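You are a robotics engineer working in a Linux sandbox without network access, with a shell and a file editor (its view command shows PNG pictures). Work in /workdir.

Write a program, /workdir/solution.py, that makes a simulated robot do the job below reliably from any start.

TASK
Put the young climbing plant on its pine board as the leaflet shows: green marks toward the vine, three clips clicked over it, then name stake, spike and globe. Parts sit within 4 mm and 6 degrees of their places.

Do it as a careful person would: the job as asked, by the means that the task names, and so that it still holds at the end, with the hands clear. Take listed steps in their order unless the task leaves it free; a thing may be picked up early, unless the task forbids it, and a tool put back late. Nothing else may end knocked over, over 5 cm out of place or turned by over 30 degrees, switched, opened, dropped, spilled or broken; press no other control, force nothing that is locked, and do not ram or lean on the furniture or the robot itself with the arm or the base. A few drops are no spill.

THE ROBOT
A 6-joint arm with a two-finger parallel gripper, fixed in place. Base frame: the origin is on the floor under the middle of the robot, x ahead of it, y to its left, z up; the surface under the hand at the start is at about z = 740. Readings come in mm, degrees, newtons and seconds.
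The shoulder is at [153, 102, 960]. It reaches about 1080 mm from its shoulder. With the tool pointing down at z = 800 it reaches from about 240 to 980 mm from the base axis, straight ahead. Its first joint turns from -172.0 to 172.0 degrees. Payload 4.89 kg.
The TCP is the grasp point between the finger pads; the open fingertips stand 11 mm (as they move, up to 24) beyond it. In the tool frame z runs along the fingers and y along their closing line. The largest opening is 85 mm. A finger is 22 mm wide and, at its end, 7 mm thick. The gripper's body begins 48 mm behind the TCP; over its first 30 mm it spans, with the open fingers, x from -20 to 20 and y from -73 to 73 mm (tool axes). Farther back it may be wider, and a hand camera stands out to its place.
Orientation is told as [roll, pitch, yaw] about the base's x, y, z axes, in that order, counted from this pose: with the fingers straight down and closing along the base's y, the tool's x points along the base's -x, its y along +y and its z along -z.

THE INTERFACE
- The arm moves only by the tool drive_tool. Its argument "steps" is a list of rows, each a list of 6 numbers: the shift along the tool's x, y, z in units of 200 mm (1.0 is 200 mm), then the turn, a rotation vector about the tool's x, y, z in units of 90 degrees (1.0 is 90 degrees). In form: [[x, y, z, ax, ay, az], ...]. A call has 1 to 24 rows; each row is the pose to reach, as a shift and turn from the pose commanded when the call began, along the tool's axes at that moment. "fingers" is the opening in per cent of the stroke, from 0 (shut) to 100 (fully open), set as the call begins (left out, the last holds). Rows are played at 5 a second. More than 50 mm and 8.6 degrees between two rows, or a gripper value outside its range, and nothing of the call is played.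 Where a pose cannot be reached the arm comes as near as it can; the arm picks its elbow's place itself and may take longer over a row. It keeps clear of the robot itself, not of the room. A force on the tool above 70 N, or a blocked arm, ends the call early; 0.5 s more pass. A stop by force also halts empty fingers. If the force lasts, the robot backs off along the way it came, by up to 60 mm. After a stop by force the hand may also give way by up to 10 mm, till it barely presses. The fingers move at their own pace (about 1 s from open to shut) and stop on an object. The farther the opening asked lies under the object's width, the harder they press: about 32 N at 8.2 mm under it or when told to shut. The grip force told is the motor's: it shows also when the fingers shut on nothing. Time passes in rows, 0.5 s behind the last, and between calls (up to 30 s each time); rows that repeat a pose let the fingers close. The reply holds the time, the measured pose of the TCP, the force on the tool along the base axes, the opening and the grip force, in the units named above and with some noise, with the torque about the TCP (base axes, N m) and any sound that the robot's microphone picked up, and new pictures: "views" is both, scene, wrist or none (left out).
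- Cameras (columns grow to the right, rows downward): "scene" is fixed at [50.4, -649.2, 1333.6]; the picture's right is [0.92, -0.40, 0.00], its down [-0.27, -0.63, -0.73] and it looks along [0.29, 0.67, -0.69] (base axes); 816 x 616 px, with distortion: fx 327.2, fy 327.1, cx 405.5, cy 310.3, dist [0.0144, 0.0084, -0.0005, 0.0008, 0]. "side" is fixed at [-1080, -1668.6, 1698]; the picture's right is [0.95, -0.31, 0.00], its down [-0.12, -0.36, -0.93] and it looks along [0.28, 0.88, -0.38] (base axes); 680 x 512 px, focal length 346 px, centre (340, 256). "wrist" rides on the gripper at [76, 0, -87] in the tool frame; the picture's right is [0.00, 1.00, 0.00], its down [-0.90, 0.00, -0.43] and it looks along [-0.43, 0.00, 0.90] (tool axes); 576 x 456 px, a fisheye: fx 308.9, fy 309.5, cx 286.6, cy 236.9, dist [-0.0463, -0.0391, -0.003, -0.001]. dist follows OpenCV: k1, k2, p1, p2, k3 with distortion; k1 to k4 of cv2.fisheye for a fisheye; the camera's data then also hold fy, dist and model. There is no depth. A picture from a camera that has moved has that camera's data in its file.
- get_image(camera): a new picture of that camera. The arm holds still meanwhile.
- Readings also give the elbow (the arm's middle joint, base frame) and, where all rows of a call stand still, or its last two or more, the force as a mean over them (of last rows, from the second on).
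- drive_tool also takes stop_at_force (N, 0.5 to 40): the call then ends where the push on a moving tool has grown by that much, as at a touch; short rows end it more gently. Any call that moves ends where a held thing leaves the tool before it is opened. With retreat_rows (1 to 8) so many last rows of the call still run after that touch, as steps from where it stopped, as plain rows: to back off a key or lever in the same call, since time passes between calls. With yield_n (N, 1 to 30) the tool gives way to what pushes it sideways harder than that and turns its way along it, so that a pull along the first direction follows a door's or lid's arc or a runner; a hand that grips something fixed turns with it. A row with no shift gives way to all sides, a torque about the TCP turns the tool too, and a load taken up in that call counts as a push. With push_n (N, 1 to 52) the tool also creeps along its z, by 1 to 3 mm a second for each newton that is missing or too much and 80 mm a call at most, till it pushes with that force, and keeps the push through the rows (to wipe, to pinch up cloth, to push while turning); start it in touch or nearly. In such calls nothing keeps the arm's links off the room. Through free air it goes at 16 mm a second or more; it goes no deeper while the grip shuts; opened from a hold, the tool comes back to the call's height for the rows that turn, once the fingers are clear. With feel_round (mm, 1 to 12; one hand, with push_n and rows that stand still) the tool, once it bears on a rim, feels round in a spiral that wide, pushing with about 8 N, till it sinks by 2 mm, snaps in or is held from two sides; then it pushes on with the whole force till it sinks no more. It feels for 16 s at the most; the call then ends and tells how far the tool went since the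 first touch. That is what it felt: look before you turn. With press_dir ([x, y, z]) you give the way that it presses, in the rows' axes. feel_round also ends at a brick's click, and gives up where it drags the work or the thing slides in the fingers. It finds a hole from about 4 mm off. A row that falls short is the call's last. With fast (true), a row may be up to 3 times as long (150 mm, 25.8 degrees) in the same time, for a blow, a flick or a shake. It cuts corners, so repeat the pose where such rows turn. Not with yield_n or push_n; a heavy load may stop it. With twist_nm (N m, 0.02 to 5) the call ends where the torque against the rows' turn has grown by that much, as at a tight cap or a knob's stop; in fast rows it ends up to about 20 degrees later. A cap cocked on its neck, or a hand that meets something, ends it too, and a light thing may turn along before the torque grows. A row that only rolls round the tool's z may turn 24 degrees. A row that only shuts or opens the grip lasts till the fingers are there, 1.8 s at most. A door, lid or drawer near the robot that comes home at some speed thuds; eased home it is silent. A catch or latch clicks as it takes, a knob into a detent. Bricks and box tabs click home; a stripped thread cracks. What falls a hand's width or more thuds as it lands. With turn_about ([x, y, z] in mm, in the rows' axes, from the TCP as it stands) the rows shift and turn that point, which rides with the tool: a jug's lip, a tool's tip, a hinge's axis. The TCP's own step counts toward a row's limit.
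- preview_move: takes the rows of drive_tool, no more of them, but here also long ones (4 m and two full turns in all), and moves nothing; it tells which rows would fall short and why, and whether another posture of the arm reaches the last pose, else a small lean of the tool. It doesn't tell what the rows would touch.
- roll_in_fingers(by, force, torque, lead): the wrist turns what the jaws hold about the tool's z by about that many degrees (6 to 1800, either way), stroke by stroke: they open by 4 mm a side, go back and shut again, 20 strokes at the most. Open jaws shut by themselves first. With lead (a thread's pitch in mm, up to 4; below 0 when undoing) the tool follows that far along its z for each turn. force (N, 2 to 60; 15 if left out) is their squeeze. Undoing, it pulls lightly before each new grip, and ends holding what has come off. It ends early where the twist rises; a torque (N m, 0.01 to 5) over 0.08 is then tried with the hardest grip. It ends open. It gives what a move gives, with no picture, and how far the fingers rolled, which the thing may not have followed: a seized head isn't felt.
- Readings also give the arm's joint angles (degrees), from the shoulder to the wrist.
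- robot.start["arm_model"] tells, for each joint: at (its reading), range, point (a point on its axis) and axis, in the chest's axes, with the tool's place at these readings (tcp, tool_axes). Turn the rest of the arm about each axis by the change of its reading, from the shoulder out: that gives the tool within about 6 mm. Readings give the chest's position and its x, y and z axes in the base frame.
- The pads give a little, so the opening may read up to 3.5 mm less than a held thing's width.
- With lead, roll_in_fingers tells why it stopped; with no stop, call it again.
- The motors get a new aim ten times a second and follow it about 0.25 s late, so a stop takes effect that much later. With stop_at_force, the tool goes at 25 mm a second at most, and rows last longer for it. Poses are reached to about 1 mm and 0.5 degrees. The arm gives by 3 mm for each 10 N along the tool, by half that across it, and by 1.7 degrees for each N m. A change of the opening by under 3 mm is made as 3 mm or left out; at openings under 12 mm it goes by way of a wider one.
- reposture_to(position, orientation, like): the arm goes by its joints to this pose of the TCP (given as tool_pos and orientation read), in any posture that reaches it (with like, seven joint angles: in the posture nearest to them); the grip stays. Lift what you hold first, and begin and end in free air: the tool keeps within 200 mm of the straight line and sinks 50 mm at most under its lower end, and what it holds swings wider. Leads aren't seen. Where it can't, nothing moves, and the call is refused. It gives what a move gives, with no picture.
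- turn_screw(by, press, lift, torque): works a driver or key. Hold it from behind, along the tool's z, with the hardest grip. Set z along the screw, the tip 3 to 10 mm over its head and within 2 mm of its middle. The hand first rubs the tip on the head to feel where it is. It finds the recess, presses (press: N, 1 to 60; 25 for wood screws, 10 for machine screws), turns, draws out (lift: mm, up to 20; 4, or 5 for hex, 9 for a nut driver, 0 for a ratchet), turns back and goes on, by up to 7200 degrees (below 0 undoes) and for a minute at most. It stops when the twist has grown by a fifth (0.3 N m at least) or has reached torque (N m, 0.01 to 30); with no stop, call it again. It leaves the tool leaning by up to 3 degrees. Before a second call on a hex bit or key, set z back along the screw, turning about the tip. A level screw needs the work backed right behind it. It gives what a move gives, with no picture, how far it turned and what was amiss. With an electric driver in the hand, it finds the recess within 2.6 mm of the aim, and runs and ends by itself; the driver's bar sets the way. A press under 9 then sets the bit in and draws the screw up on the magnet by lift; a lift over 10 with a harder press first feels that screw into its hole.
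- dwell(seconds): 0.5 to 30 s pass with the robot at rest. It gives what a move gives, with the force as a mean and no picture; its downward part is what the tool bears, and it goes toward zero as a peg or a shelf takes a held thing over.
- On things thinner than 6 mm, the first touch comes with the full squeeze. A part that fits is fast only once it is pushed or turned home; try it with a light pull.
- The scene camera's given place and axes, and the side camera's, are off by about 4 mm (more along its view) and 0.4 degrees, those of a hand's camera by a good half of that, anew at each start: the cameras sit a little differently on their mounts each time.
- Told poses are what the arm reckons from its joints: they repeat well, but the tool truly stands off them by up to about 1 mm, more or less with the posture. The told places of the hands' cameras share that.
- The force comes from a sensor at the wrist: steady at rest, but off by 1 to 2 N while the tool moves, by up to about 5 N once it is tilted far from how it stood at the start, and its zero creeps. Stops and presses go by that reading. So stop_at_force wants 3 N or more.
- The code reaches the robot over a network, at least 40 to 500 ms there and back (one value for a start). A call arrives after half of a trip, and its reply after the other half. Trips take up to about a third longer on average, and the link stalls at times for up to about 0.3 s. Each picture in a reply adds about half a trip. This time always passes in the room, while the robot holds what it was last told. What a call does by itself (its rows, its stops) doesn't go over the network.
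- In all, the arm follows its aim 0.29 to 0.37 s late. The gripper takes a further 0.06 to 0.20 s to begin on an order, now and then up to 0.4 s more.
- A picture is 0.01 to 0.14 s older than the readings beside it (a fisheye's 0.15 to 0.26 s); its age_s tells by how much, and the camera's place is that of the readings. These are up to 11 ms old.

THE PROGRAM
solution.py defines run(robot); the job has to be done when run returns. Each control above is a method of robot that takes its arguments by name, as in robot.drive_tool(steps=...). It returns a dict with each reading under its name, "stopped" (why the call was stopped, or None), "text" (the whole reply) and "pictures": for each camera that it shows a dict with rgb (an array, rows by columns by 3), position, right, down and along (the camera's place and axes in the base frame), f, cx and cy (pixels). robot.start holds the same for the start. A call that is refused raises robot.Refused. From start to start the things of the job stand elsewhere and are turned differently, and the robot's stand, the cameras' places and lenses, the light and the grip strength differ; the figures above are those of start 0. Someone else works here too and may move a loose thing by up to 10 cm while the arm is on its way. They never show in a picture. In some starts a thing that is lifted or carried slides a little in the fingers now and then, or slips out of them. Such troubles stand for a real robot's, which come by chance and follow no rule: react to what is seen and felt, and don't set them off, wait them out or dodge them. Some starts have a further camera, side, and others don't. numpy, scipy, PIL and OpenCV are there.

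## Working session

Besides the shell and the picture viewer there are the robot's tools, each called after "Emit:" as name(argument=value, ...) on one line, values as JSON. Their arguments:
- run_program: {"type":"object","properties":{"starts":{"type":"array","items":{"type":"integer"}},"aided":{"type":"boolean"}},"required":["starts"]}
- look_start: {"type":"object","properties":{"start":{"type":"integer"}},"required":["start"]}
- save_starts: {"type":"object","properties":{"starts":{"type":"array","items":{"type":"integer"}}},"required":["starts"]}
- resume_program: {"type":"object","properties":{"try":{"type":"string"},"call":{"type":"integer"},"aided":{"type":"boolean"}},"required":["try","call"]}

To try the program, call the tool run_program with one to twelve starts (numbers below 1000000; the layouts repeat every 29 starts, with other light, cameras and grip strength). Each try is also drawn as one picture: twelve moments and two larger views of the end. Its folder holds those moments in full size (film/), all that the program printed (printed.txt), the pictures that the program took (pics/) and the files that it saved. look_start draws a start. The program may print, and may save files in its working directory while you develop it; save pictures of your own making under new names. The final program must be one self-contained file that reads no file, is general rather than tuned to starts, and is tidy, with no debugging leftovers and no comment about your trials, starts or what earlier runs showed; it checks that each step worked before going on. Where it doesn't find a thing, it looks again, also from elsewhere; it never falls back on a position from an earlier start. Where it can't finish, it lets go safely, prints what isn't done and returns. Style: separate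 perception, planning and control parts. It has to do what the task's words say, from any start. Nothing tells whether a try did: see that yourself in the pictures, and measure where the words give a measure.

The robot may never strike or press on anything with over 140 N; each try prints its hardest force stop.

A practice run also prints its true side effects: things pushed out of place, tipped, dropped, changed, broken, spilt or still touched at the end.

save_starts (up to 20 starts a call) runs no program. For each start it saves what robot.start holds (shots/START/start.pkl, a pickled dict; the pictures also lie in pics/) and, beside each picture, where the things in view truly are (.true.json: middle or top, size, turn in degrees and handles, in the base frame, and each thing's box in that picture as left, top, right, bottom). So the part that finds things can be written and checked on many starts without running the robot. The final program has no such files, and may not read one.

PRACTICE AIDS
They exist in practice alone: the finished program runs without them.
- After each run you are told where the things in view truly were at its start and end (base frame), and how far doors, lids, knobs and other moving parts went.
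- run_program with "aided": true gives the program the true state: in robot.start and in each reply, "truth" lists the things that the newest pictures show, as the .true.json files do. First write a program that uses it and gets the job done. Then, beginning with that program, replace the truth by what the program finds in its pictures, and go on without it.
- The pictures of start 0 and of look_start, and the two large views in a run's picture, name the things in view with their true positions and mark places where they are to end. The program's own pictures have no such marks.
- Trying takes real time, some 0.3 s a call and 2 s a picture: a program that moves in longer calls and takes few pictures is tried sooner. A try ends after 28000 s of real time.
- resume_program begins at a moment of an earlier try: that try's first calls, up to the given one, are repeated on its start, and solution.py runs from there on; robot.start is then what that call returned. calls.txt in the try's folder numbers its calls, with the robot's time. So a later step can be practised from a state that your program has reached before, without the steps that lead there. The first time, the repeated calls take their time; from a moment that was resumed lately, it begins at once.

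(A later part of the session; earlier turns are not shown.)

```bash
cd /workdir && cat src/50_plans.py
```

```text
# ======================================================================================
# Planning: grasps, ways into the pot, and viewpoints
# ======================================================================================

CAMERA_PLACE, CAMERA_AIM = np.array([76.0, 0.0, -87.0]), unit([-0.43, 0.0, 0.903])


class Grasp:
    """The tool's pose in a part's frame, the openings that go with it, and where the approach begins.

    The fingertips end `over` beyond the point; with a `dip` they press that far on, onto the bench under a thin part.
    """

    def __init__(self, point, over, axes, width, spread, shut=0.0, approach=62, give=2.5, dip=0.0):
        self.pose = Pose(point, axes).backed(Hand.tip_at(width) - over)
        self.width, self.spread, self.shut, self.give, self.dip = width, spread, shut, give, dip
        self.standoff = self.pose.backed(approach) if np.isscalar(approach) else self.pose.shifted(approach)


def board_grasp(side, level, lean, over):
    """The board by its edges from the front or the back, or by its faces from a side."""
    width = 12.0 if side % 180 else 29.9
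    return Grasp((0, 0, level), over, tool_axes(side, lean), width, width + 20)


def fallen_plant_grasps():
    """The plant by its stem or by a bare stretch of its vine, from every side on which its leaves leave room."""
    for lean, roll in itertools.product((70, 90, 55), (180, 0)):
        yield Grasp((22, 0, 66.5), 5.2, tool_axes(0, lean, roll), 6.0, 24)
    vine = spaced(VINE, 4.0)
    ways = (45, 6, 0), (70, 6, 0), (70, 6, 180), (90, 6, 180), (90, 6, 0), (45, -3, 0), (90, 1.5, 0), (90, 1.5, 180)
    for (lean, over, roll), level, side in itertools.product(ways, (124, 198, 256), range(0, 360, 15)):
        grasp = Grasp((36.3, 0, level), over, tool_axes(side, lean, roll), 5.6, 24)
        points = np.vstack([FOLIAGE.points, vine[np.abs(vine[:, 2] - level) > 25]])
        if min(Hand.at(grasp.spread).distance(grasp.pose.backed(by).local(points)).min() for by in (0, 20, 40, 60)) > 5:
            yield grasp


def stake_grasp(yaw, lean):
    """The stake by the edges of its plate."""
    width = 46 * math.cos(math.radians(yaw))
    return Grasp((0, 0, 77), 7, tool_axes(yaw, lean), width, 59, width - 6)


def flat_stake_grasp(level, lean, roll=0):
    """The lying stake by the edges of its plate or its post, with the corners of the pads down on the bench."""
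    width, axes = 46.0 if level > 60 else 12.0, tool_axes(0, lean, roll)
    return Grasp((1, 0, level) - 11 * np.sign(axes[0, 0]) * axes[:, 0], 0, axes, width, width + 8, width - 6, dip=1.5)


def tab_grasp(lean, roll=0.0):
    """The clip by its tab, the pads as deep as the bench and the clip's shoulders allow."""
    sine, cosine = math.sin(math.radians(abs(lean))), math.cos(math.radians(lean))
    height = max(-5.7 + 11 * sine, -3.0)
    if lean > 0:
        back = min(11 * cosine, (7 - height) * cosine / sine)
    else:
        back = 11 * cosine + 12.7 * sine / cosine
    return Grasp((-7.8 - back, 0, height), 0, tool_axes(0, lean, roll), 12.0, 26)


def span_grasp(one, other, lean, roll, short=3.0):
    """The clip between two opposite points of its outline; leaning, the pads' lower corners reach `short` past them."""
    one, other = np.append(one, 0.0), np.append(other, 0.0)
    yaw, width = bearing(other - one) - 90, flat(other - one)
    ahead = np.sign(lean) * (11 * math.cos(math.radians(lean)) - short) * heading(yaw)
    height = max(-5.0 + 11 * math.sin(math.radians(abs(lean))), -2.5)
    point = (one + other) / 2 + ahead + height * Z
    return Grasp(point, 0, tool_axes(yaw, lean, roll), width, width + 12, 25, give=width - 29)


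GRASPS = {
    "board": ([Grasp((0, 0, level), 9.5, tool_axes(0, 45), 29.9, 50, approach=approach)
               for level in (170, 185) for approach in (62, (-55, 0, 0))]
              + [board_grasp(side, level, lean, over) for lean, over in ((45, 6), (45, -4.5), (70, 0.5), (90, 4))
                 for level in (175, 250, 120) for side in (0, 180, 90, -90)]),
    "plant": [Grasp((22, 0, 66.5), 5.2, tool_axes(0, lean), 6.0, 24, approach=approach)
              for approach in ((-60, 0, 40), (-38, 0, 30)) for lean in (45, 38, 30)],
    "clip": [tab_grasp(lean) for lean in (45, 38, 52, 30)],
    "stake": ([stake_grasp(yaw, lean) for yaw in (0, 10, -10) for lean in (55, 45, 65)]
              + [flat_stake_grasp(72, lean) for lean in (75, 45, 65, 55)]),
    "spike": [Grasp((0, 0, 72), over, tool_axes(0, lean), 29.4, 48, 24) for over in (7, 4) for lean in (45, 35)],
    "globe": [Grasp((0, 0, 72), 10, tool_axes(0, lean), 47.6, 66, 43) for lean in (62, 70, 52)],
}
CLIP_DIAGONALS = [((x, -side * y), (21, side * 16.6)) for x, y in ((-2.5, 16.6), (-21, 6)) for side in (1, -1)]
CLIP_LEANS = (0, 20, -20, 40, -40, 52, -52)
STAKE_HOLDS = ((72, 75), (76, 105), (50, 75), (53, 105), (72, 55), (76, 125),
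               (53, 125), (76, 142), (72, 40), (30, 105), (30, 130))
ROLLS = (0, 180)
# Grasps that only serve to move a part to a place where it can be taken properly, the surest first.
SHIFTING_GRASPS = {
    "plant": list(fallen_plant_grasps()),
    "clip": ([span_grasp((5, -16.6), (5, 16.6), lean, roll) for lean in CLIP_LEANS for roll in ROLLS]
             + [tab_grasp(lean, roll) for lean in (0, 20, -20, 35, 50) for roll in ROLLS]
             + [span_grasp(*ends, lean, roll) for lean in CLIP_LEANS for ends in CLIP_DIAGONALS for roll in ROLLS]
             + [span_grasp(*ends, lean, roll, 5.5) for lean in (52, -52) for ends in CLIP_DIAGONALS[2:] for roll in ROLLS]),
    "stake": ([flat_stake_grasp(level, lean, roll) for level, lean in STAKE_HOLDS for roll in ROLLS]
              + [Grasp((0, -13, 74), 6, tool_axes(90, lean, roll), 2.0, 24, give=1.2)
                 for lean in (73, 50, 95, 30, 115) for roll in ROLLS]),
    "spike": [Grasp((0, 0, 67), 7, tool_axes(0, lean, roll), 29.4, 48, 24)
              for lean in (45, 70, 20, 95, 0, 120) for roll in ROLLS],
    "globe": [Grasp((0, 0, 72), 10, tool_axes(0, lean, roll), 47.6, 66, 43)
              for lean in (62, 35, 85, 10, 110, 135) for roll in ROLLS],
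}
# Where a small part can be pinched as a last resort: a point, the closing line's heading and rise, and the width.
PINCH_SITES = {
    "clip": ([((-14, 0, 2.5), 90, 0, 12.0), ((4, 0, 2.5), 90, 0, 33.2), ((-14, 0, 0), 0, 90, 14.0)]
             + [site for side in (1, -1) for site in (((15, side * 15, 2.5), 90, 0, 3.3),
                                                      ((7, side * 13.5, 2.5), 0, 0, 28.0), ((2, side * 13, 0), 0, 90, 14.0))]
             + [((*np.add(one, other) / 2, 2.5), bearing(np.subtract(other, one)), 0, flat(np.subtract(other, one)))
                for one, other in CLIP_DIAGONALS]),
    "stake": [((0, 0, 74), 90, 0, 46.0), ((0, 0, 48), 90, 0, 12.0), ((0, 0, 81), 0, 0, 2.0),
              ((0, 16, 74), 0, 0, 2.0), ((0, -16, 74), 0, 0, 2.0)],
    "spike": [((0, 0, 65), 90, 0, 29.4), ((0, 0, 42), 90, 0, 20.5)],
    "globe": [((0, 0, 72), 90, rise, 47.6) for rise in (0, 25, 45)],
}


@functools.cache
def last_resort_grasps(kind):
    """Pinches with the tips or the corners of the pads, from every side on which the part itself leaves room."""
    grasps = []
    for (side, over), (point, yaw, rise, width) in itertools.product(((0, 5), (7, 4), (-7, 4)), PINCH_SITES.get(kind, [])):
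        for lean, roll in itertools.product(range(0, 360, 20), (0, 180)):
            axes = rot_z(yaw - 90) @ rot_x(rise) @ tool_axes(0, lean, roll)
            grasp = Grasp(point + side * axes[:, 0], over, axes, width, width + 7, max(width - 4.6, 0), 45, give=4.0)
            if all(Hand.at(opening).distance(grasp.pose.backed(by).local(BLOBS[kind].points)).min() > gap
                   for opening, by, gap in ((width + 3, 0, 0.5), (grasp.spread, 0, 1.5), (grasp.spread, 20, 1.5))):
                grasps.append(grasp)
    return grasps


# Poses that count as the same: round parts turned at will, a clip upside down, the stake reversed or tipped in its holder.
STANCES = {name: [Pose(R=rot_z(spin)) for spin in range(0, 360, 15)] for name in ROUND}
STANCES["clip"] = [Pose(), Pose(R=rot_x(180))]
STANCES["stake"] = [Pose((0, 0, 12), rot_x(bank) @ rot_z(turn)) @ Pose((0, 0, -12))
                    for turn in (0, 180) for bank in (0, -6, 6)]


def at(x, y, z, pitch=0.0):
    return Pose((x, y, z), rot_y(pitch))


def slanted(x, y, yaw):
    """A clip's pose beside its seat, from where the tip of its left arm is on the board."""
    return Pose((x - CLIP_HOME, y, 0), rot_z(yaw)) @ Pose((-21, 13.3, 0))


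class Entry:
    """A part's way to its seat, as poses in the seat's frame, and the hand's way out.

    The fingers open by `slack` to let go; `nudges` are the shifts with which the opening is felt for; `home` are the
    heights over the seat that count as seated.
    """

    def __init__(self, outside, inside, slack, nudges, retreat=None, home=(-3, 3.5)):
        self.outside, self.inside, self.slack, self.nudges = outside, inside, slack, nudges
        self.retreat, self.home = retreat, home

    def way_out(self, tool, seat):
        return tool.backed(62) if self.retreat is None else tool.shifted(seat.R @ self.retreat)


def clip_entry(notch):
    """A clip goes in aslant and is pushed on till the board has leaned through its play in the slot."""
    steps = ((-12, -15.5, 12), (-3.2, -15.5, 12), (-3.2, -11.5, 12), (-3.2, -11.5, 6), (-3.2, -11.8, 0),
             (0, -13.3, 0), (6.7, -13.3, 0), (8 + 0.021 * notch, -13.3, 0))
    return Entry([slanted(-48, -13.3, 0), slanted(-20, -13.3, 0)], [slanted(*step) for step in steps],
                 14, (0 * Z, 0.9 * Z), (-45, 0, 0))


AROUND = np.array([(0, 0, 0), (1, 0, 0), (-1, 0, 0), (0, 1, 0), (0, -1, 0), (2, 0, 0), (-2, 0, 0)])
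ENTRIES = {
    "board": Entry([at(0, 0, 125), at(0, 0, 88)], [at(0, 0, 70), at(0, 0, -4)], 20, 1.1 * AROUND),
    "plant": Entry([at(-50, 0, 85), at(-2, 0, 58)], [at(-1, 0, 15), at(0, 0, -3)], 14, 2.5 * AROUND),
    **{name: clip_entry(notch) for name, notch in zip(CLIPS, NOTCHES)},
    "stake": Entry([at(-35, 0, 62), at(0, 0, 59), at(0, 0, 40)],
                   [at(0, 0, 26), at(-1.6, 0, 12, -1.6), at(-1.6, 0, -4, -2.0)], 7, 2.0 * AROUND),
    "spike": Entry([at(-35, 0, 82), at(0, 0, 79), at(0, 0, 60)],
                   [at(0, 0, 40), at(0, 0, 13)], 8.6, 3.5 * AROUND, home=(-3, 17)),
    "globe": Entry([at(-45, 0, 73), at(-25, 0, 46, -12), at(0, 0, 43, -12)],
                   [at(1, 0, 30, -10), at(0, 0, 24), at(0, 0, -4)], 8.4, 3.0 * AROUND),
}
STOWING = Entry([at(0, 0, 70), at(0, 0, 42)], [at(0, 0, 20), at(0, 0, -8)], 12, 2.5 * AROUND, home=(-8, 10))
# Where a part stands in its holder on the mat.
STANDS = {"plant": (31, 251, 2), "spike": (40, -190, 4), "globe": (40, -291, 4)}


class Pinch:
    """The tool's pose, in a clip's frame, in which the fingers span the clip's tab and the board's back."""

    def __init__(self, offset, axes, width, standoff):
        self.pose, self.width = Pose(np.add(offset, (-21, 0, 0)), tool_axes(*axes)), width
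        self.spread, self.standoff = width + 10, self.pose.backed(standoff)


PINCHES = {"clip 1": Pinch((30.2, 7.2, 6.3), (-124, 56.5, -33.5), 52.2, 80),
           "clip 2": Pinch((29.3, 7.8, 0.8), (-116, 91, 22), 53.4, 55),
           "clip 3": Pinch((30.2, 2.9, 3.2), (-127.5, 73, -26), 53.8, 80)}


def pinch_pose(name, poses):
    """The tool's pose for squeezing a clip that sits loosely in its notch."""
    seat = seat_of(name, poses)
    tab = seat.local(poses[name]((-21, 0, 0))) + (21, 0, 0)
    return seat @ Pose(np.clip(tab, (-4, -1, -2), (0, 1, 1))) @ PINCHES[name].pose


def pinch_standoffs(planner, name, poses):
    """The poses within the arm's reach from which a clip's pinch can be begun, the farthest first."""
    pinch, seat = PINCHES[name], seat_of(name, poses)
    standoffs = [seat @ pose for pose in (pinch.standoff, pinch.pose.backed(42), pinch.pose.backed(32))]
    return [pose for pose in standoffs if planner.room(pose, pinch.spread, PARTS, plenty=1) > -3]


def finished(pot):
    """The poses of all parts once the job is done."""
    poses = {"pot": pot}
    for name in PARTS[1:]:
        poses[name] = seat_of(name, poses)
    return poses


def entry_room(planner, name, seat, grasp):
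    """The arm's room while it seats a part; the hand's place among the potted parts is known to be free."""
    entry = ENTRIES[name]
    tools = [seat @ pose @ grasp.pose for pose in entry.outside + entry.inside[-1:]]
    tools.append(entry.way_out(tools[-1], seat))
    return min(planner.room(tool, grasp.width + entry.slack, PARTS, plenty=25) for tool in tools)


def assembly_room(planner, pot, names=PARTS[1:]):
    """The arm's least room while it puts in the named parts, for a pose of the pot."""
    poses = finished(pot)
    built = planner.supposing(**{name: BLOBS[name].placed(poses[name]) for name in PARTS[:3]})
    least = math.inf
    for name in names:
        least = min(least, entry_room(built, name, poses[name], GRASPS[kind_of(name)][0]))
        if name in PINCHES:
            pinch = PINCHES[name]
            least = min([least] + [built.room(poses[name] @ pose, pinch.spread, PARTS, plenty=25)
                                   for pose in (pinch.pose, pinch.standoff)])
        if least < 0:
            break
    return least


def stays_in_reach(planner, pot, leeway):
    """Whether the whole job can be reached with room to spare, and still when the pot has turned a little either way."""
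    needs = ((0, 2 * leeway), (leeway, 0), (-leeway, 0))
    return all(assembly_room(planner, pot @ Pose(R=rot_z(turn))) > room for turn, room in needs)


def best_pot_yaw(planner, pot):
    """The heading of the pot that lies deepest within those at which the whole job can be reached, and its merit."""
    yaws = bearing(pot.p) + np.arange(56, 132, 3.0)
    rooms = np.clip([assembly_room(planner, Pose.upright(*pot.p, yaw)) for yaw in yaws], -10, 25)
    merit = np.convolve(np.pad(rooms, 3, constant_values=-10), np.array([1, 2, 3, 4, 3, 2, 1]) / 16, "valid")
    best = np.argmax(merit - np.abs(wrap(yaws - pot.yaw)) / 50)
    return float(yaws[best]), float(min(merit[best], rooms[best]))


def best_pot_pose(planner, pot, potted):
    """A pose of the pot at which the whole job can be reached, shifted from the present one only where need be."""
    planner = planner.supposing(**dict.fromkeys(potted))
    others = [thing for name, thing in planner.things.items() if name != "pot"]
    inward = heading(bearing(pot.p)) * np.sign(730 - flat(pot.p))
    best = (-math.inf, pot)
    for shift in [0 * Z] + [reach * rot_z(swing) @ inward for reach in (35, 70, 105) for swing in (0, 45, -45)]:
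        way = [BLOBS["pot"].placed(pot.shifted(share * shift)).points for share in (0.5, 1)]
        on_mat = np.all(np.abs(planner.mat.local(pot.p + shift)[:2]) < np.subtract(MAT_HALF, 55))
        if not shift.any() or on_mat and min(thing.distance(np.vstack(way)).min() for thing in others) > 6:
            yaw, merit = best_pot_yaw(planner, pot.shifted(shift))
            best = max(best, (merit, Pose.upright(*pot.p + shift, yaw)), key=lambda option: option[0])
            if merit > (5 if shift.any() else 8):
                break
    return best[1]


RIM_SPREAD = 28.0
ROOMY = 6.0
LIFTS = (30.0, 45.0, 60.0, 75.0)


def rim_strokes(planner, pot, goal, potted, lean, wanted):
    """Tool poses that move the pot by its rim toward a goal for as long as they have the wanted room, with their least."""
    shift, turn = pot.gap_to(goal)
    count = max(2, math.ceil(turn / 4), math.ceil(shift / 6))
    stations = [pot.toward(goal, k / count) for k in range(count + 1)]
    tips = 112 + 11 * abs(math.sin(math.radians(lean)))
    for side, first in itertools.product((90, -90), range(0, 360, 15)):
        grasp = Pose(R=rot_z(first)) @ Pose((75, 0, tips), tool_axes(side, lean)).backed(24)
        stroke, least, roll = [], math.inf, None
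        for k in range(count + 1):
            tool = stations[k] @ grasp
            q = planner.kin.joints(tool)
            if q is None or roll is not None and abs(q[5] - roll) > 30:
                break
            if k % 3 == 0 or k == count:
                carried = ["pot", *potted] if k else ["pot"]
                room = min(planner.room(pose, RIM_SPREAD, carried) for pose in (tool, tool.backed(55)))
                if room < wanted:
                    break
                least = min(least, room)
            stroke, roll = stroke + [tool], q[5]
        if len(stroke) > 1:
            yield stroke, least


def rim_stroke(planner, pot, goal, potted):
    """The longest stroke toward a goal, with the hand upright or else leaning out from under the leaves; None if none."""
    for leans, wanted in (((0,), 20), ((40, -40), 6)):
        strokes = [stroke for lean in leans for stroke in rim_strokes(planner, pot, goal, potted, lean, wanted)]
        if strokes:
            return max(strokes, key=lambda option: (len(option[0]), option[1]))[0]
    return None


def upward_of(name, part):
    """The way in which a part comes out of what it stands in."""
    return part.R[:, 2] if name in ("stake", "plant") and part.tilt < 30 else Z


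def pick_room(planner, name, part, grasp, ignore=()):
    """The room while the hand closes in on a part and lifts it; the fingertips may come close to the bench."""
    tool, others = part @ grasp.pose, planner.supposing(**{name: None})
    if tool.R[2, 2] > 0.1 or grasp.dip and part.R[2, 0] > -0.9:
        return -math.inf
    if any(others.room(tool.backed(grasp.dip), opening, ignore, plenty=1) < 0.2 for opening in (grasp.width, grasp.spread)):
        return -math.inf
    way = [part @ grasp.standoff, tool, tool.shifted(LIFTS[0] * upward_of(name, part))]
    camera = tool(Hand.at(grasp.spread).camera.corners)[:, 2].min() - MAT_TOP
    return min(camera, others.room_along(way, grasp.spread, ["floor", *ignore], enough=1.0))


def lift_of(planner, tool, upward, opening):
    """The pose over a grasp in which the loaded hand has most room."""
    poses = [tool.shifted(height * upward) for height in LIFTS]
    rooms = [planner.room(pose, opening, plenty=45) for pose in poses]
    passable = np.minimum.accumulate(rooms) > min(rooms[0], 3) - 1
    return poses[int(np.argmax(np.where(passable, rooms, -math.inf)))]


def pick_options(planner, name, part, grasps, ignore=(), usable=lambda grasp: True, least=2.0):
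    """Ways to take a part, best first: its stance, the grasp, and the room that they leave."""
    options = []
    for rank, grasp in enumerate(grasps):
        if sum(room > 8 for *_, room in options) >= 4:
            break
        for stance in STANCES.get(name, [Pose()]):
            room = pick_room(planner, name, part @ stance, grasp, ignore)
            if room > least and usable(grasp):
                q = planner.kin.joints(part @ stance @ grasp.standoff)
                ease = min(np.minimum(q - planner.kin.LOW, planner.kin.HIGH - q).min(), 30)
                oddness = abs(q[5]) / 120 + 6 * rank / max(len(grasps), 10) + 0.4 * (stance.tilt % 180)
                reversal = 6 * (name == "stake" and stance.R[0, 0] < 0)
                options.append((min(room, 12) + ease / 15 - oddness - reversal, stance, grasp, room))
    return [option[1:] for option in sorted(options, key=lambda option: -option[0])]


def best_room(options):
    return options[0][2] if options else -math.inf


def shifting_options(planner, name, part, desperate=True):
    """Ways to take a part only to move it; the plant only so that it can be stood up, if possible ready to be taken."""
    def options(ready):
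        return pick_options(planner, name, part, SHIFTING_GRASPS.get(kind_of(name), []), usable=lambda grasp: (
            name != "plant" or any(standing_seats(planner, name, grasp.pose.inverse(), grasp.width, ready))))

    usual = options(True) or (options(False) if name == "plant" and part.tilt > 30 else [])
    if usual or not desperate:
        return usual
    brushing = planner.supposing(**{other: thing.shrunk(5) for other, thing in planner.things.items()
                                    if other in ("pot", "plant")})
    grasps = last_resort_grasps(kind_of(name))
    return (pick_options(planner, name, part, grasps, least=1.0)
            or pick_options(brushing, name, part, SHIFTING_GRASPS[kind_of(name)] + grasps if grasps else [], least=1.0))


def part_to_shift(planner, name, loose, room):
    """Which of the loose parts to move so that one of them can be taken with more than the present room, if any.

    A standing stake is the last to be moved, as it can only be laid flat.
    """
    def room_to_shift(world, part):
        return best_room(shifting_options(world, part, loose[part], desperate=False))

    def room_to_get(world):
        to_take = best_room(pick_options(world, name, loose[name], GRASPS[kind_of(name)]))
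        return to_take if spared else max(to_take, room_to_shift(world, name))

    own, spared = room_to_shift(planner, name), name == "stake" and loose[name].tilt < 30
    if own >= ROOMY and not spared:
        return name
    present = max(room, room_to_get(planner))
    others = sorted((other for other in loose if other != name), key=lambda other: flat(loose[other].p - loose[name].p))
    for other in [other for other in others if other in CLIPS + ROUND][:3]:
        if min(room_to_get(planner.supposing(**{other: None})), room_to_shift(planner, other)) > present + 2:
            return other
    return name if own > room + 1 or room == own == -math.inf and shifting_options(planner, name, loose[name]) else None


def once_planted(planner, pot):
    """A planner for the time when board and plant stand in the pot."""
    poses = finished(pot)
    return planner.supposing(**{name: BLOBS[name].placed(poses[name]) for name in ("board", "plant")})


def laying_pose(name, hold, opening):
    """How a held part is let go on the bench: as it rests, or slanted by as much as the hand needs to keep clear."""
    kind, hand = kind_of(name), Hand.at(opening)
    rest = min((RESTS[kind][-1][0] @ stance for stance in STANCES[kind]), key=lambda rest: (rest @ hold.inverse()).R[2, 2])
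    lean = heading(bearing((rest @ hold.inverse()).R[:, 2]) + 90)
    for slant in range(0, 61, 12):
        part = Pose(R=rot_vec(slant * lean)) @ rest
        tool = part @ hold.inverse()
        lowest = min(part(BLOBS[kind].points)[:, 2].min(), tool(hand.pad_corners)[:, 2].min() - 0.5)
        if min(tool(hand.corners[len(hand.pad_corners):])[:, 2].min() - 4, tool.backed(242).p[2] - 90) > lowest:
            break
    return part.shifted(-lowest * Z)


def free_spots(planner, pot, name, hold, opening):
    """Poses on the mat where a held part can be laid down and later taken properly, or else at least more easily."""
    kind, now, later = kind_of(name), planner.supposing(), once_planted(planner, pot)
    laid, needed = laying_pose(name, hold, opening), SHAPES[kind].reach + 15
    spots = planner.mat(box_points((-125, -385, 0), (125, 385, 0), 32.0))
    clear = np.min([thing.distance(spots + 7 * Z) for world in (now, later) for thing in world.things.values()], axis=0)
    far = np.linalg.norm(spots - pot((-170, 0, 0)), axis=1)
    outlying = np.maximum(np.abs(planner.mat.local(spots)[:, :2]) - (70, 300), 0).sum(axis=1)
    order = np.argsort(far / 7 + outlying / 3 + np.abs(np.hypot(*spots.T[:2]) - 620) / 12 - np.minimum(clear, needed + 40))
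    proper = GRASPS[kind][-1 if kind == "stake" else 0]
    for grasp, wanted in ((proper, 14), (proper, 8), (SHIFTING_GRASPS[kind][0], 8)):
        for index in order[clear[order] > needed]:
            for turn in (0, 30, -30, 60, -60, 90, -90, 135, -135, 180):
                spot = Pose.upright(*spots[index], bearing(spots[index]) + turn)
                tool = spot @ laid @ hold.inverse()
                way = (tool, tool.shifted(50 * Z), tool.backed(55))
                if (all(now.room(pose, max(opening + 14, 56), ["floor"], plenty=wanted) >= wanted for pose in way)
                        and pick_room(later, name, spot @ RESTS[kind][-1][0], grasp) > wanted):
                    yield spot @ laid
                    break


def standing_seats(planner, name, hold, opening, ready=True):
    """Poses in which a held part can be stood in its holder; if `ready`, so that it can be taken properly from there."""
    if name not in STANDS:
        return
    empty, place = planner.supposing(**{name: None}), planner.mat(STANDS[name])
    others = [thing for other, thing in empty.things.items() if other in PARTS or flat(thing.centre - place) > 10]
    for turn in sorted(range(-170, 181, 10), key=abs):
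        seat = Pose.upright(*place, bearing(place) + turn)
        tools = [seat @ pose @ hold.inverse() for pose in STOWING.outside + [Pose()]]
        way = tools + [tools[-1].backed(62)]
        if (all(empty.room(tool, opening + STOWING.slack, plenty=3) > 2 for tool in way)
                and (not ready or pick_room(empty, name, seat, GRASPS[name][0]) > 4)
                and min(BLOBS[name].placed(seat).least(thing.distance, 10) for thing in others) > 8
                and empty.room_along(way, opening + STOWING.slack, enough=2) > 2):
            yield seat


def withdrawal(planner, tool, opening):
    """The end of a move that swings the fingers down and back, out from under whatever may lean on the hand."""
    along, wrist = tool.R[:, 2], tool.backed(200).p
    axes = rot_vec(Pose(R=tool.R @ TOOL_DOWN).tilt * heading(bearing(along) + 90)) @ tool.R
    hanging = Pose((*wrist[:2], max(wrist[2] - 200, MAT_TOP + 50)), axes)
    start = min(planner.room(tool, opening) - 2, 6)
    for back, swing in itertools.product((140, 100, 60, 20), (0, 30, -30, 60, -60)):
        goal = hanging.shifted(-back * heading(bearing(along) + swing))
        if planner.room_along([tool, goal, goal], opening, enough=start) >= start:
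            return goal
    return None


def shedding_ways(planner):
    """Ways to lay down what hangs on the hand: high over an open part of the mat, down, and aside with a turn."""
    for side, roll in ((90, 60), (-90, -60), (180, 0), (0, 90), (90, -60)):
        for place in planner.mat([(x, y, 70) for y in (260, 320, 200, -260) for x in (-10, -70)]):
            low = Pose(place, tool_axes(planner.mat.yaw))
            way = [low.shifted(290 * Z), low, Pose(place + 120 * heading(planner.mat.yaw + side), low.R @ rot_z(roll))]
            if planner.room_along(way + [way[-1].shifted(170 * Z)], 85, enough=8) >= 8:
                yield way
                break


def overlooks(tool, pot):
    """Whether the hand's camera is high enough to see the soil."""
    return tool(CAMERA_PLACE)[2] > pot.p[2] + SOIL + 45


def viewpoints(planner, target, distance, yaw, lean, opening):
    """Free tool poses from which the camera faces a point, the nearest to the wished one first."""
    changes = itertools.product((1.0, 1.2, 1.45, 1.8), (0, 20, -20, 45, -45), (0, 12, 24, 36, 50, -15))
    for scale, swing, tilt in sorted(changes, key=lambda c: 70 * (c[0] - 1) + 0.5 * abs(c[1]) + abs(c[2])):
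        axes = tool_axes(yaw + swing, lean + tilt)
        pose = Pose(target - axes @ (scale * distance * CAMERA_AIM + CAMERA_PLACE), axes)
        if planner.room(pose, opening, plenty=21) > 20:
            yield pose
```

```bash
cd /workdir && cat dev/mklog.py; ls runs/106_start1023/pics | sed -n 1,150p | grep png | tr '\n' ' '; cat v/mont.py
```

```text
# mklog.py [run folder, step] [-x experiment]: solution.py with logging, optionally set to resume at a step
import sys,pickle,base64,glob
A=sys.argv[1:]; extra=''
if '-x' in A: i=A.index('-x'); extra=open(f'/workdir/dev/{A[i+1]}.py').read()+'\n'+'\n'.join(A[i+2:])+'\n'; A=A[:i]
s=''.join(open(f).read() for f in sorted(glob.glob('/workdir/src/*.py')))
open('/workdir/dev/full.py','w').write(s)
s+=open('/workdir/dev/log.py').read()
if A:
    m=pickle.load(open(f'/workdir/runs/{A[0]}/meta.pkl','rb')); k=A[1]
    st=m[int(k)]['state'] if k.isdigit() else m['step '+k]; print('resume at call',st['calls'])
    s+=f'STATE={base64.b64encode(pickle.dumps(st))!r}\n'
open('/workdir/solution.py','w').write(s+extra)
000_scene.png 000_side.png 000_wrist.png 004_wrist.png 007_wrist.png 009_wrist.png 011_wrist.png 014_wrist.png 017_wrist.png 020_wrist.png 026_wrist.png 037_wrist.png 040_wrist.png 043_wrist.png 048_wrist.png 051_wrist.png 053_wrist.png 057_wrist.png 059_wrist.png 063_wrist.png 065_wrist.png 069_wrist.png 077_wrist.png 081_wrist.png 090_wrist.png 095_wrist.png 1003_wrist.png 1010_wrist.png 1012_wrist.png 1016_wrist.png 1026_wrist.png 1028_wrist.png 1031_wrist.png 1038_wrist.png 103_wrist.png 1040_wrist.png 1044_wrist.png 1053_wrist.png 1055_wrist.png 1059_wrist.png 1066_wrist.png 1068_wrist.png 106_wrist.png 1072_wrist.png 1082_wrist.png 1084_wrist.png 1087_wrist.png 1094_wrist.png 1096_wrist.png 1100_wrist.png 1109_wrist.png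 110_wrist.png 1112_wrist.png 1114_wrist.png 1118_wrist.png 1121_wrist.png 1124_wrist.png 1131_wrist.png 1133_wrist.png 1137_wrist.png 1147_wrist.png 1149_wrist.png 1151_wrist.png 1154_wrist.png 1157_wrist.png 1161_wrist.png 1168_wrist.png 1170_wrist.png 1174_wrist.png 1183_wrist.png 1185_wrist.png 1188_wrist.png 1195_wrist.png 1197_wrist.png 119_wrist.png import sys,glob,cv2,numpy as np
run=sys.argv[1]; want=[int(a) for a in sys.argv[2:]]
calls=[l.split() for l in open(f'/workdir/runs/{run}/calls.txt')]
imgs=[int(c[0]) for c in calls if c[3]=='get_image']
pics=sorted(p for p in glob.glob(f'/workdir/runs/{run}/pics/*.png') if not p.split('/')[-1].startswith('000'))
M=dict(zip(imgs,pics))
if not want: print([(c[0],c[1]) for c in calls if c[3]=='get_image']); sys.exit()
T=[]
for k in want:
    im=cv2.resize(cv2.imread(M[k]),(576,456)); cv2.putText(im,str(k),(5,22),0,.8,(0,255,255),2); T.append(im)
while len(T)%3: T.append(T[0]*0)
cv2.imwrite('/workdir/v/a.png',np.vstack([np.hstack(T[i:i+3]) for i in range(0,len(T),3)]))
```

```bash
cd /workdir && python3 dev/mklog.py
```

```text
(no output)
```

Emit:
run_program(starts=[1023], aided=true)

```text
start 1023: the program ran to its end; ended at 719 s after 377 calls; force stops 0; side effects: none; picture: runs/107_start1023/film.png
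truly, at the start (base frame, mm): filled nursery pot middle [743.0, -45.0, 811.0], turned 160.0 degrees; notched pine board middle [453.0, -15.0, 767.0], turned 47.0 degrees; young climbing plant middle [526.0, 120.0, 918.0], turned -43.0 degrees; white name stake middle [873.0, -387.0, 797.0], turned -43.0 degrees; clay watering spike middle [794.0, -213.0, 788.0], turned -76.0 degrees; blue watering globe middle [1008.0, -301.0, 797.0], turned -63.0 degrees; green vine clip middle [474.0, -91.0, 756.0], turned 98.0 degrees; green vine clip middle [800.0, -298.0, 756.0], turned 79.0 degrees; green vine clip middle [871.0, -120.0, 756.0], turned 96.0 degrees; staking kit board middle [682.0, -79.0, 761.0], turned -43.0 degrees
truly, at the end (base frame, mm): filled nursery pot middle [741.0, -41.0, 811.0], turned 14.0 degrees; notched pine board middle [733.0, -12.0, 979.0], turned 15.0 degrees; young climbing plant middle [743.0, -49.0, 980.0], turned 14.0 degrees; white name stake middle [703.0, -85.0, 868.0], turned 14.0 degrees; clay watering spike middle [793.0, -56.0, 843.0], turned 22.0 degrees; blue watering globe middle [794.0, -56.0, 892.0], turned 21.0 degrees; green vine clip middle [736.0, -25.0, 1064.0], turned 15.0 degrees; green vine clip middle [736.0, -25.0, 994.0], turned 15.0 degrees; green vine clip middle [736.0, -25.0, 924.0], turned 15.0 degrees
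nsert<seat F [ 0.1 -3.2 -0.1] w 47.5 g 13.7 p [791.5, -70.4, 943.7] 
[373 710s]  move line<insert<seat F [ 0.9 -2.7  1.7] w 47.5 g 13.3 p [791.6, -70.1, 920.3] stopped in row 8: the force on the tool changed by as much as was aske
[374 711s]  move grip<release<insert F [ 0.5 -2.4  1.2] w 56.8 g 0.1 p [791.6, -70.0, 920.3] 
[376 713s] track pot ok 0.98/50 e[-1.5 -1.  -0.2] y1.3 t0/0 sits<seat
[376 713s] track spike ok 0.94/34 e[-0.1 -1.1 -1.4] y0.0 t0/0 sits<seat
[376 713s] track globe ok 0.86/115 e[-0.3  1.5 -0.8] y0.0 t3/0 sits<seat
[376 713s] SITS globe True [1.  2.7]
[377 719s] END cpu 89
```

```bash
cd /workdir && sed -i "s/^pics=sorted(p for p in \(.*\) if not p.split('\/')\[-1\].startswith('000'))/pics=sorted((p for p in \1 if not p.split('\/')[-1].startswith('000')),key=lambda p:int(p.split('\/')[-1].split('_')[0]))/" v/mont.py && grep -n "^pics" v/mont.py && python3 v/mont.py 106_start1023 | cut -c1-1100 && python3 v/mont.py 106_start1023 170 172 175 182 184 188 198 200 203
```

```text
5:pics=sorted((p for p in glob.glob(f'/workdir/runs/{run}/pics/*.png') if not p.split('/')[-1].startswith('000')),key=lambda p:int(p.split('/')[-1].split('_')[0]))
[('3', '6.2'), ('5', '17.3'), ('7', '19.4'), ('9', '21.4'), ('11', '23.3'), ('13', '53.4'), ('15', '58.7'), ('19', '72.0'), ('27', '92.7'), ('29', '97.7'), ('31', '103.5'), ('35', '113.7'), ('37', '120.7'), ('39', '123.2'), ('42', '129.2'), ('44', '133.5'), ('47', '139.3'), ('49', '144.3'), ('52', '148.7'), ('59', '158.9'), ('62', '166.7'), ('70', '182.3'), ('74', '192.7'), ('81', '202.8'), ('83', '211.5'), ('87', '215.3'), ('95', '229.3'), ('97', '233.3'), ('100', '238.3'), ('107', '248.9'), ('109', '255.5'), ('113', '260.3'), ('121', '273.3'), ('124', '282.2'), ('127', '290.2'), ('134', '300.0'), ('136', '305.5'), ('140',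 '309.5'), ('152', '324.8'), ('155', '328.8'), ('158', '340.2'), ('170', '375.7'), ('172', '380.1'), ('175', '385.6'), ('182', '395.9'), ('184', '397.5'), ('188', '401.1'), ('198', '419.6'), ('200', '424.2'), ('203', '429.9'), ('210', '440.1'), ('212', '441.6'), ('216', '445.3'), ('226', '464.0'), ('228', '468.1'), ('231', '473.1'), ('238', '483.4'), ('240', '484.9'), ('244', '488.5'), ('254', '506.9'), ('256', '511.7'), ('259', '516.7'), ('266', '526.7'), ('268', 
```

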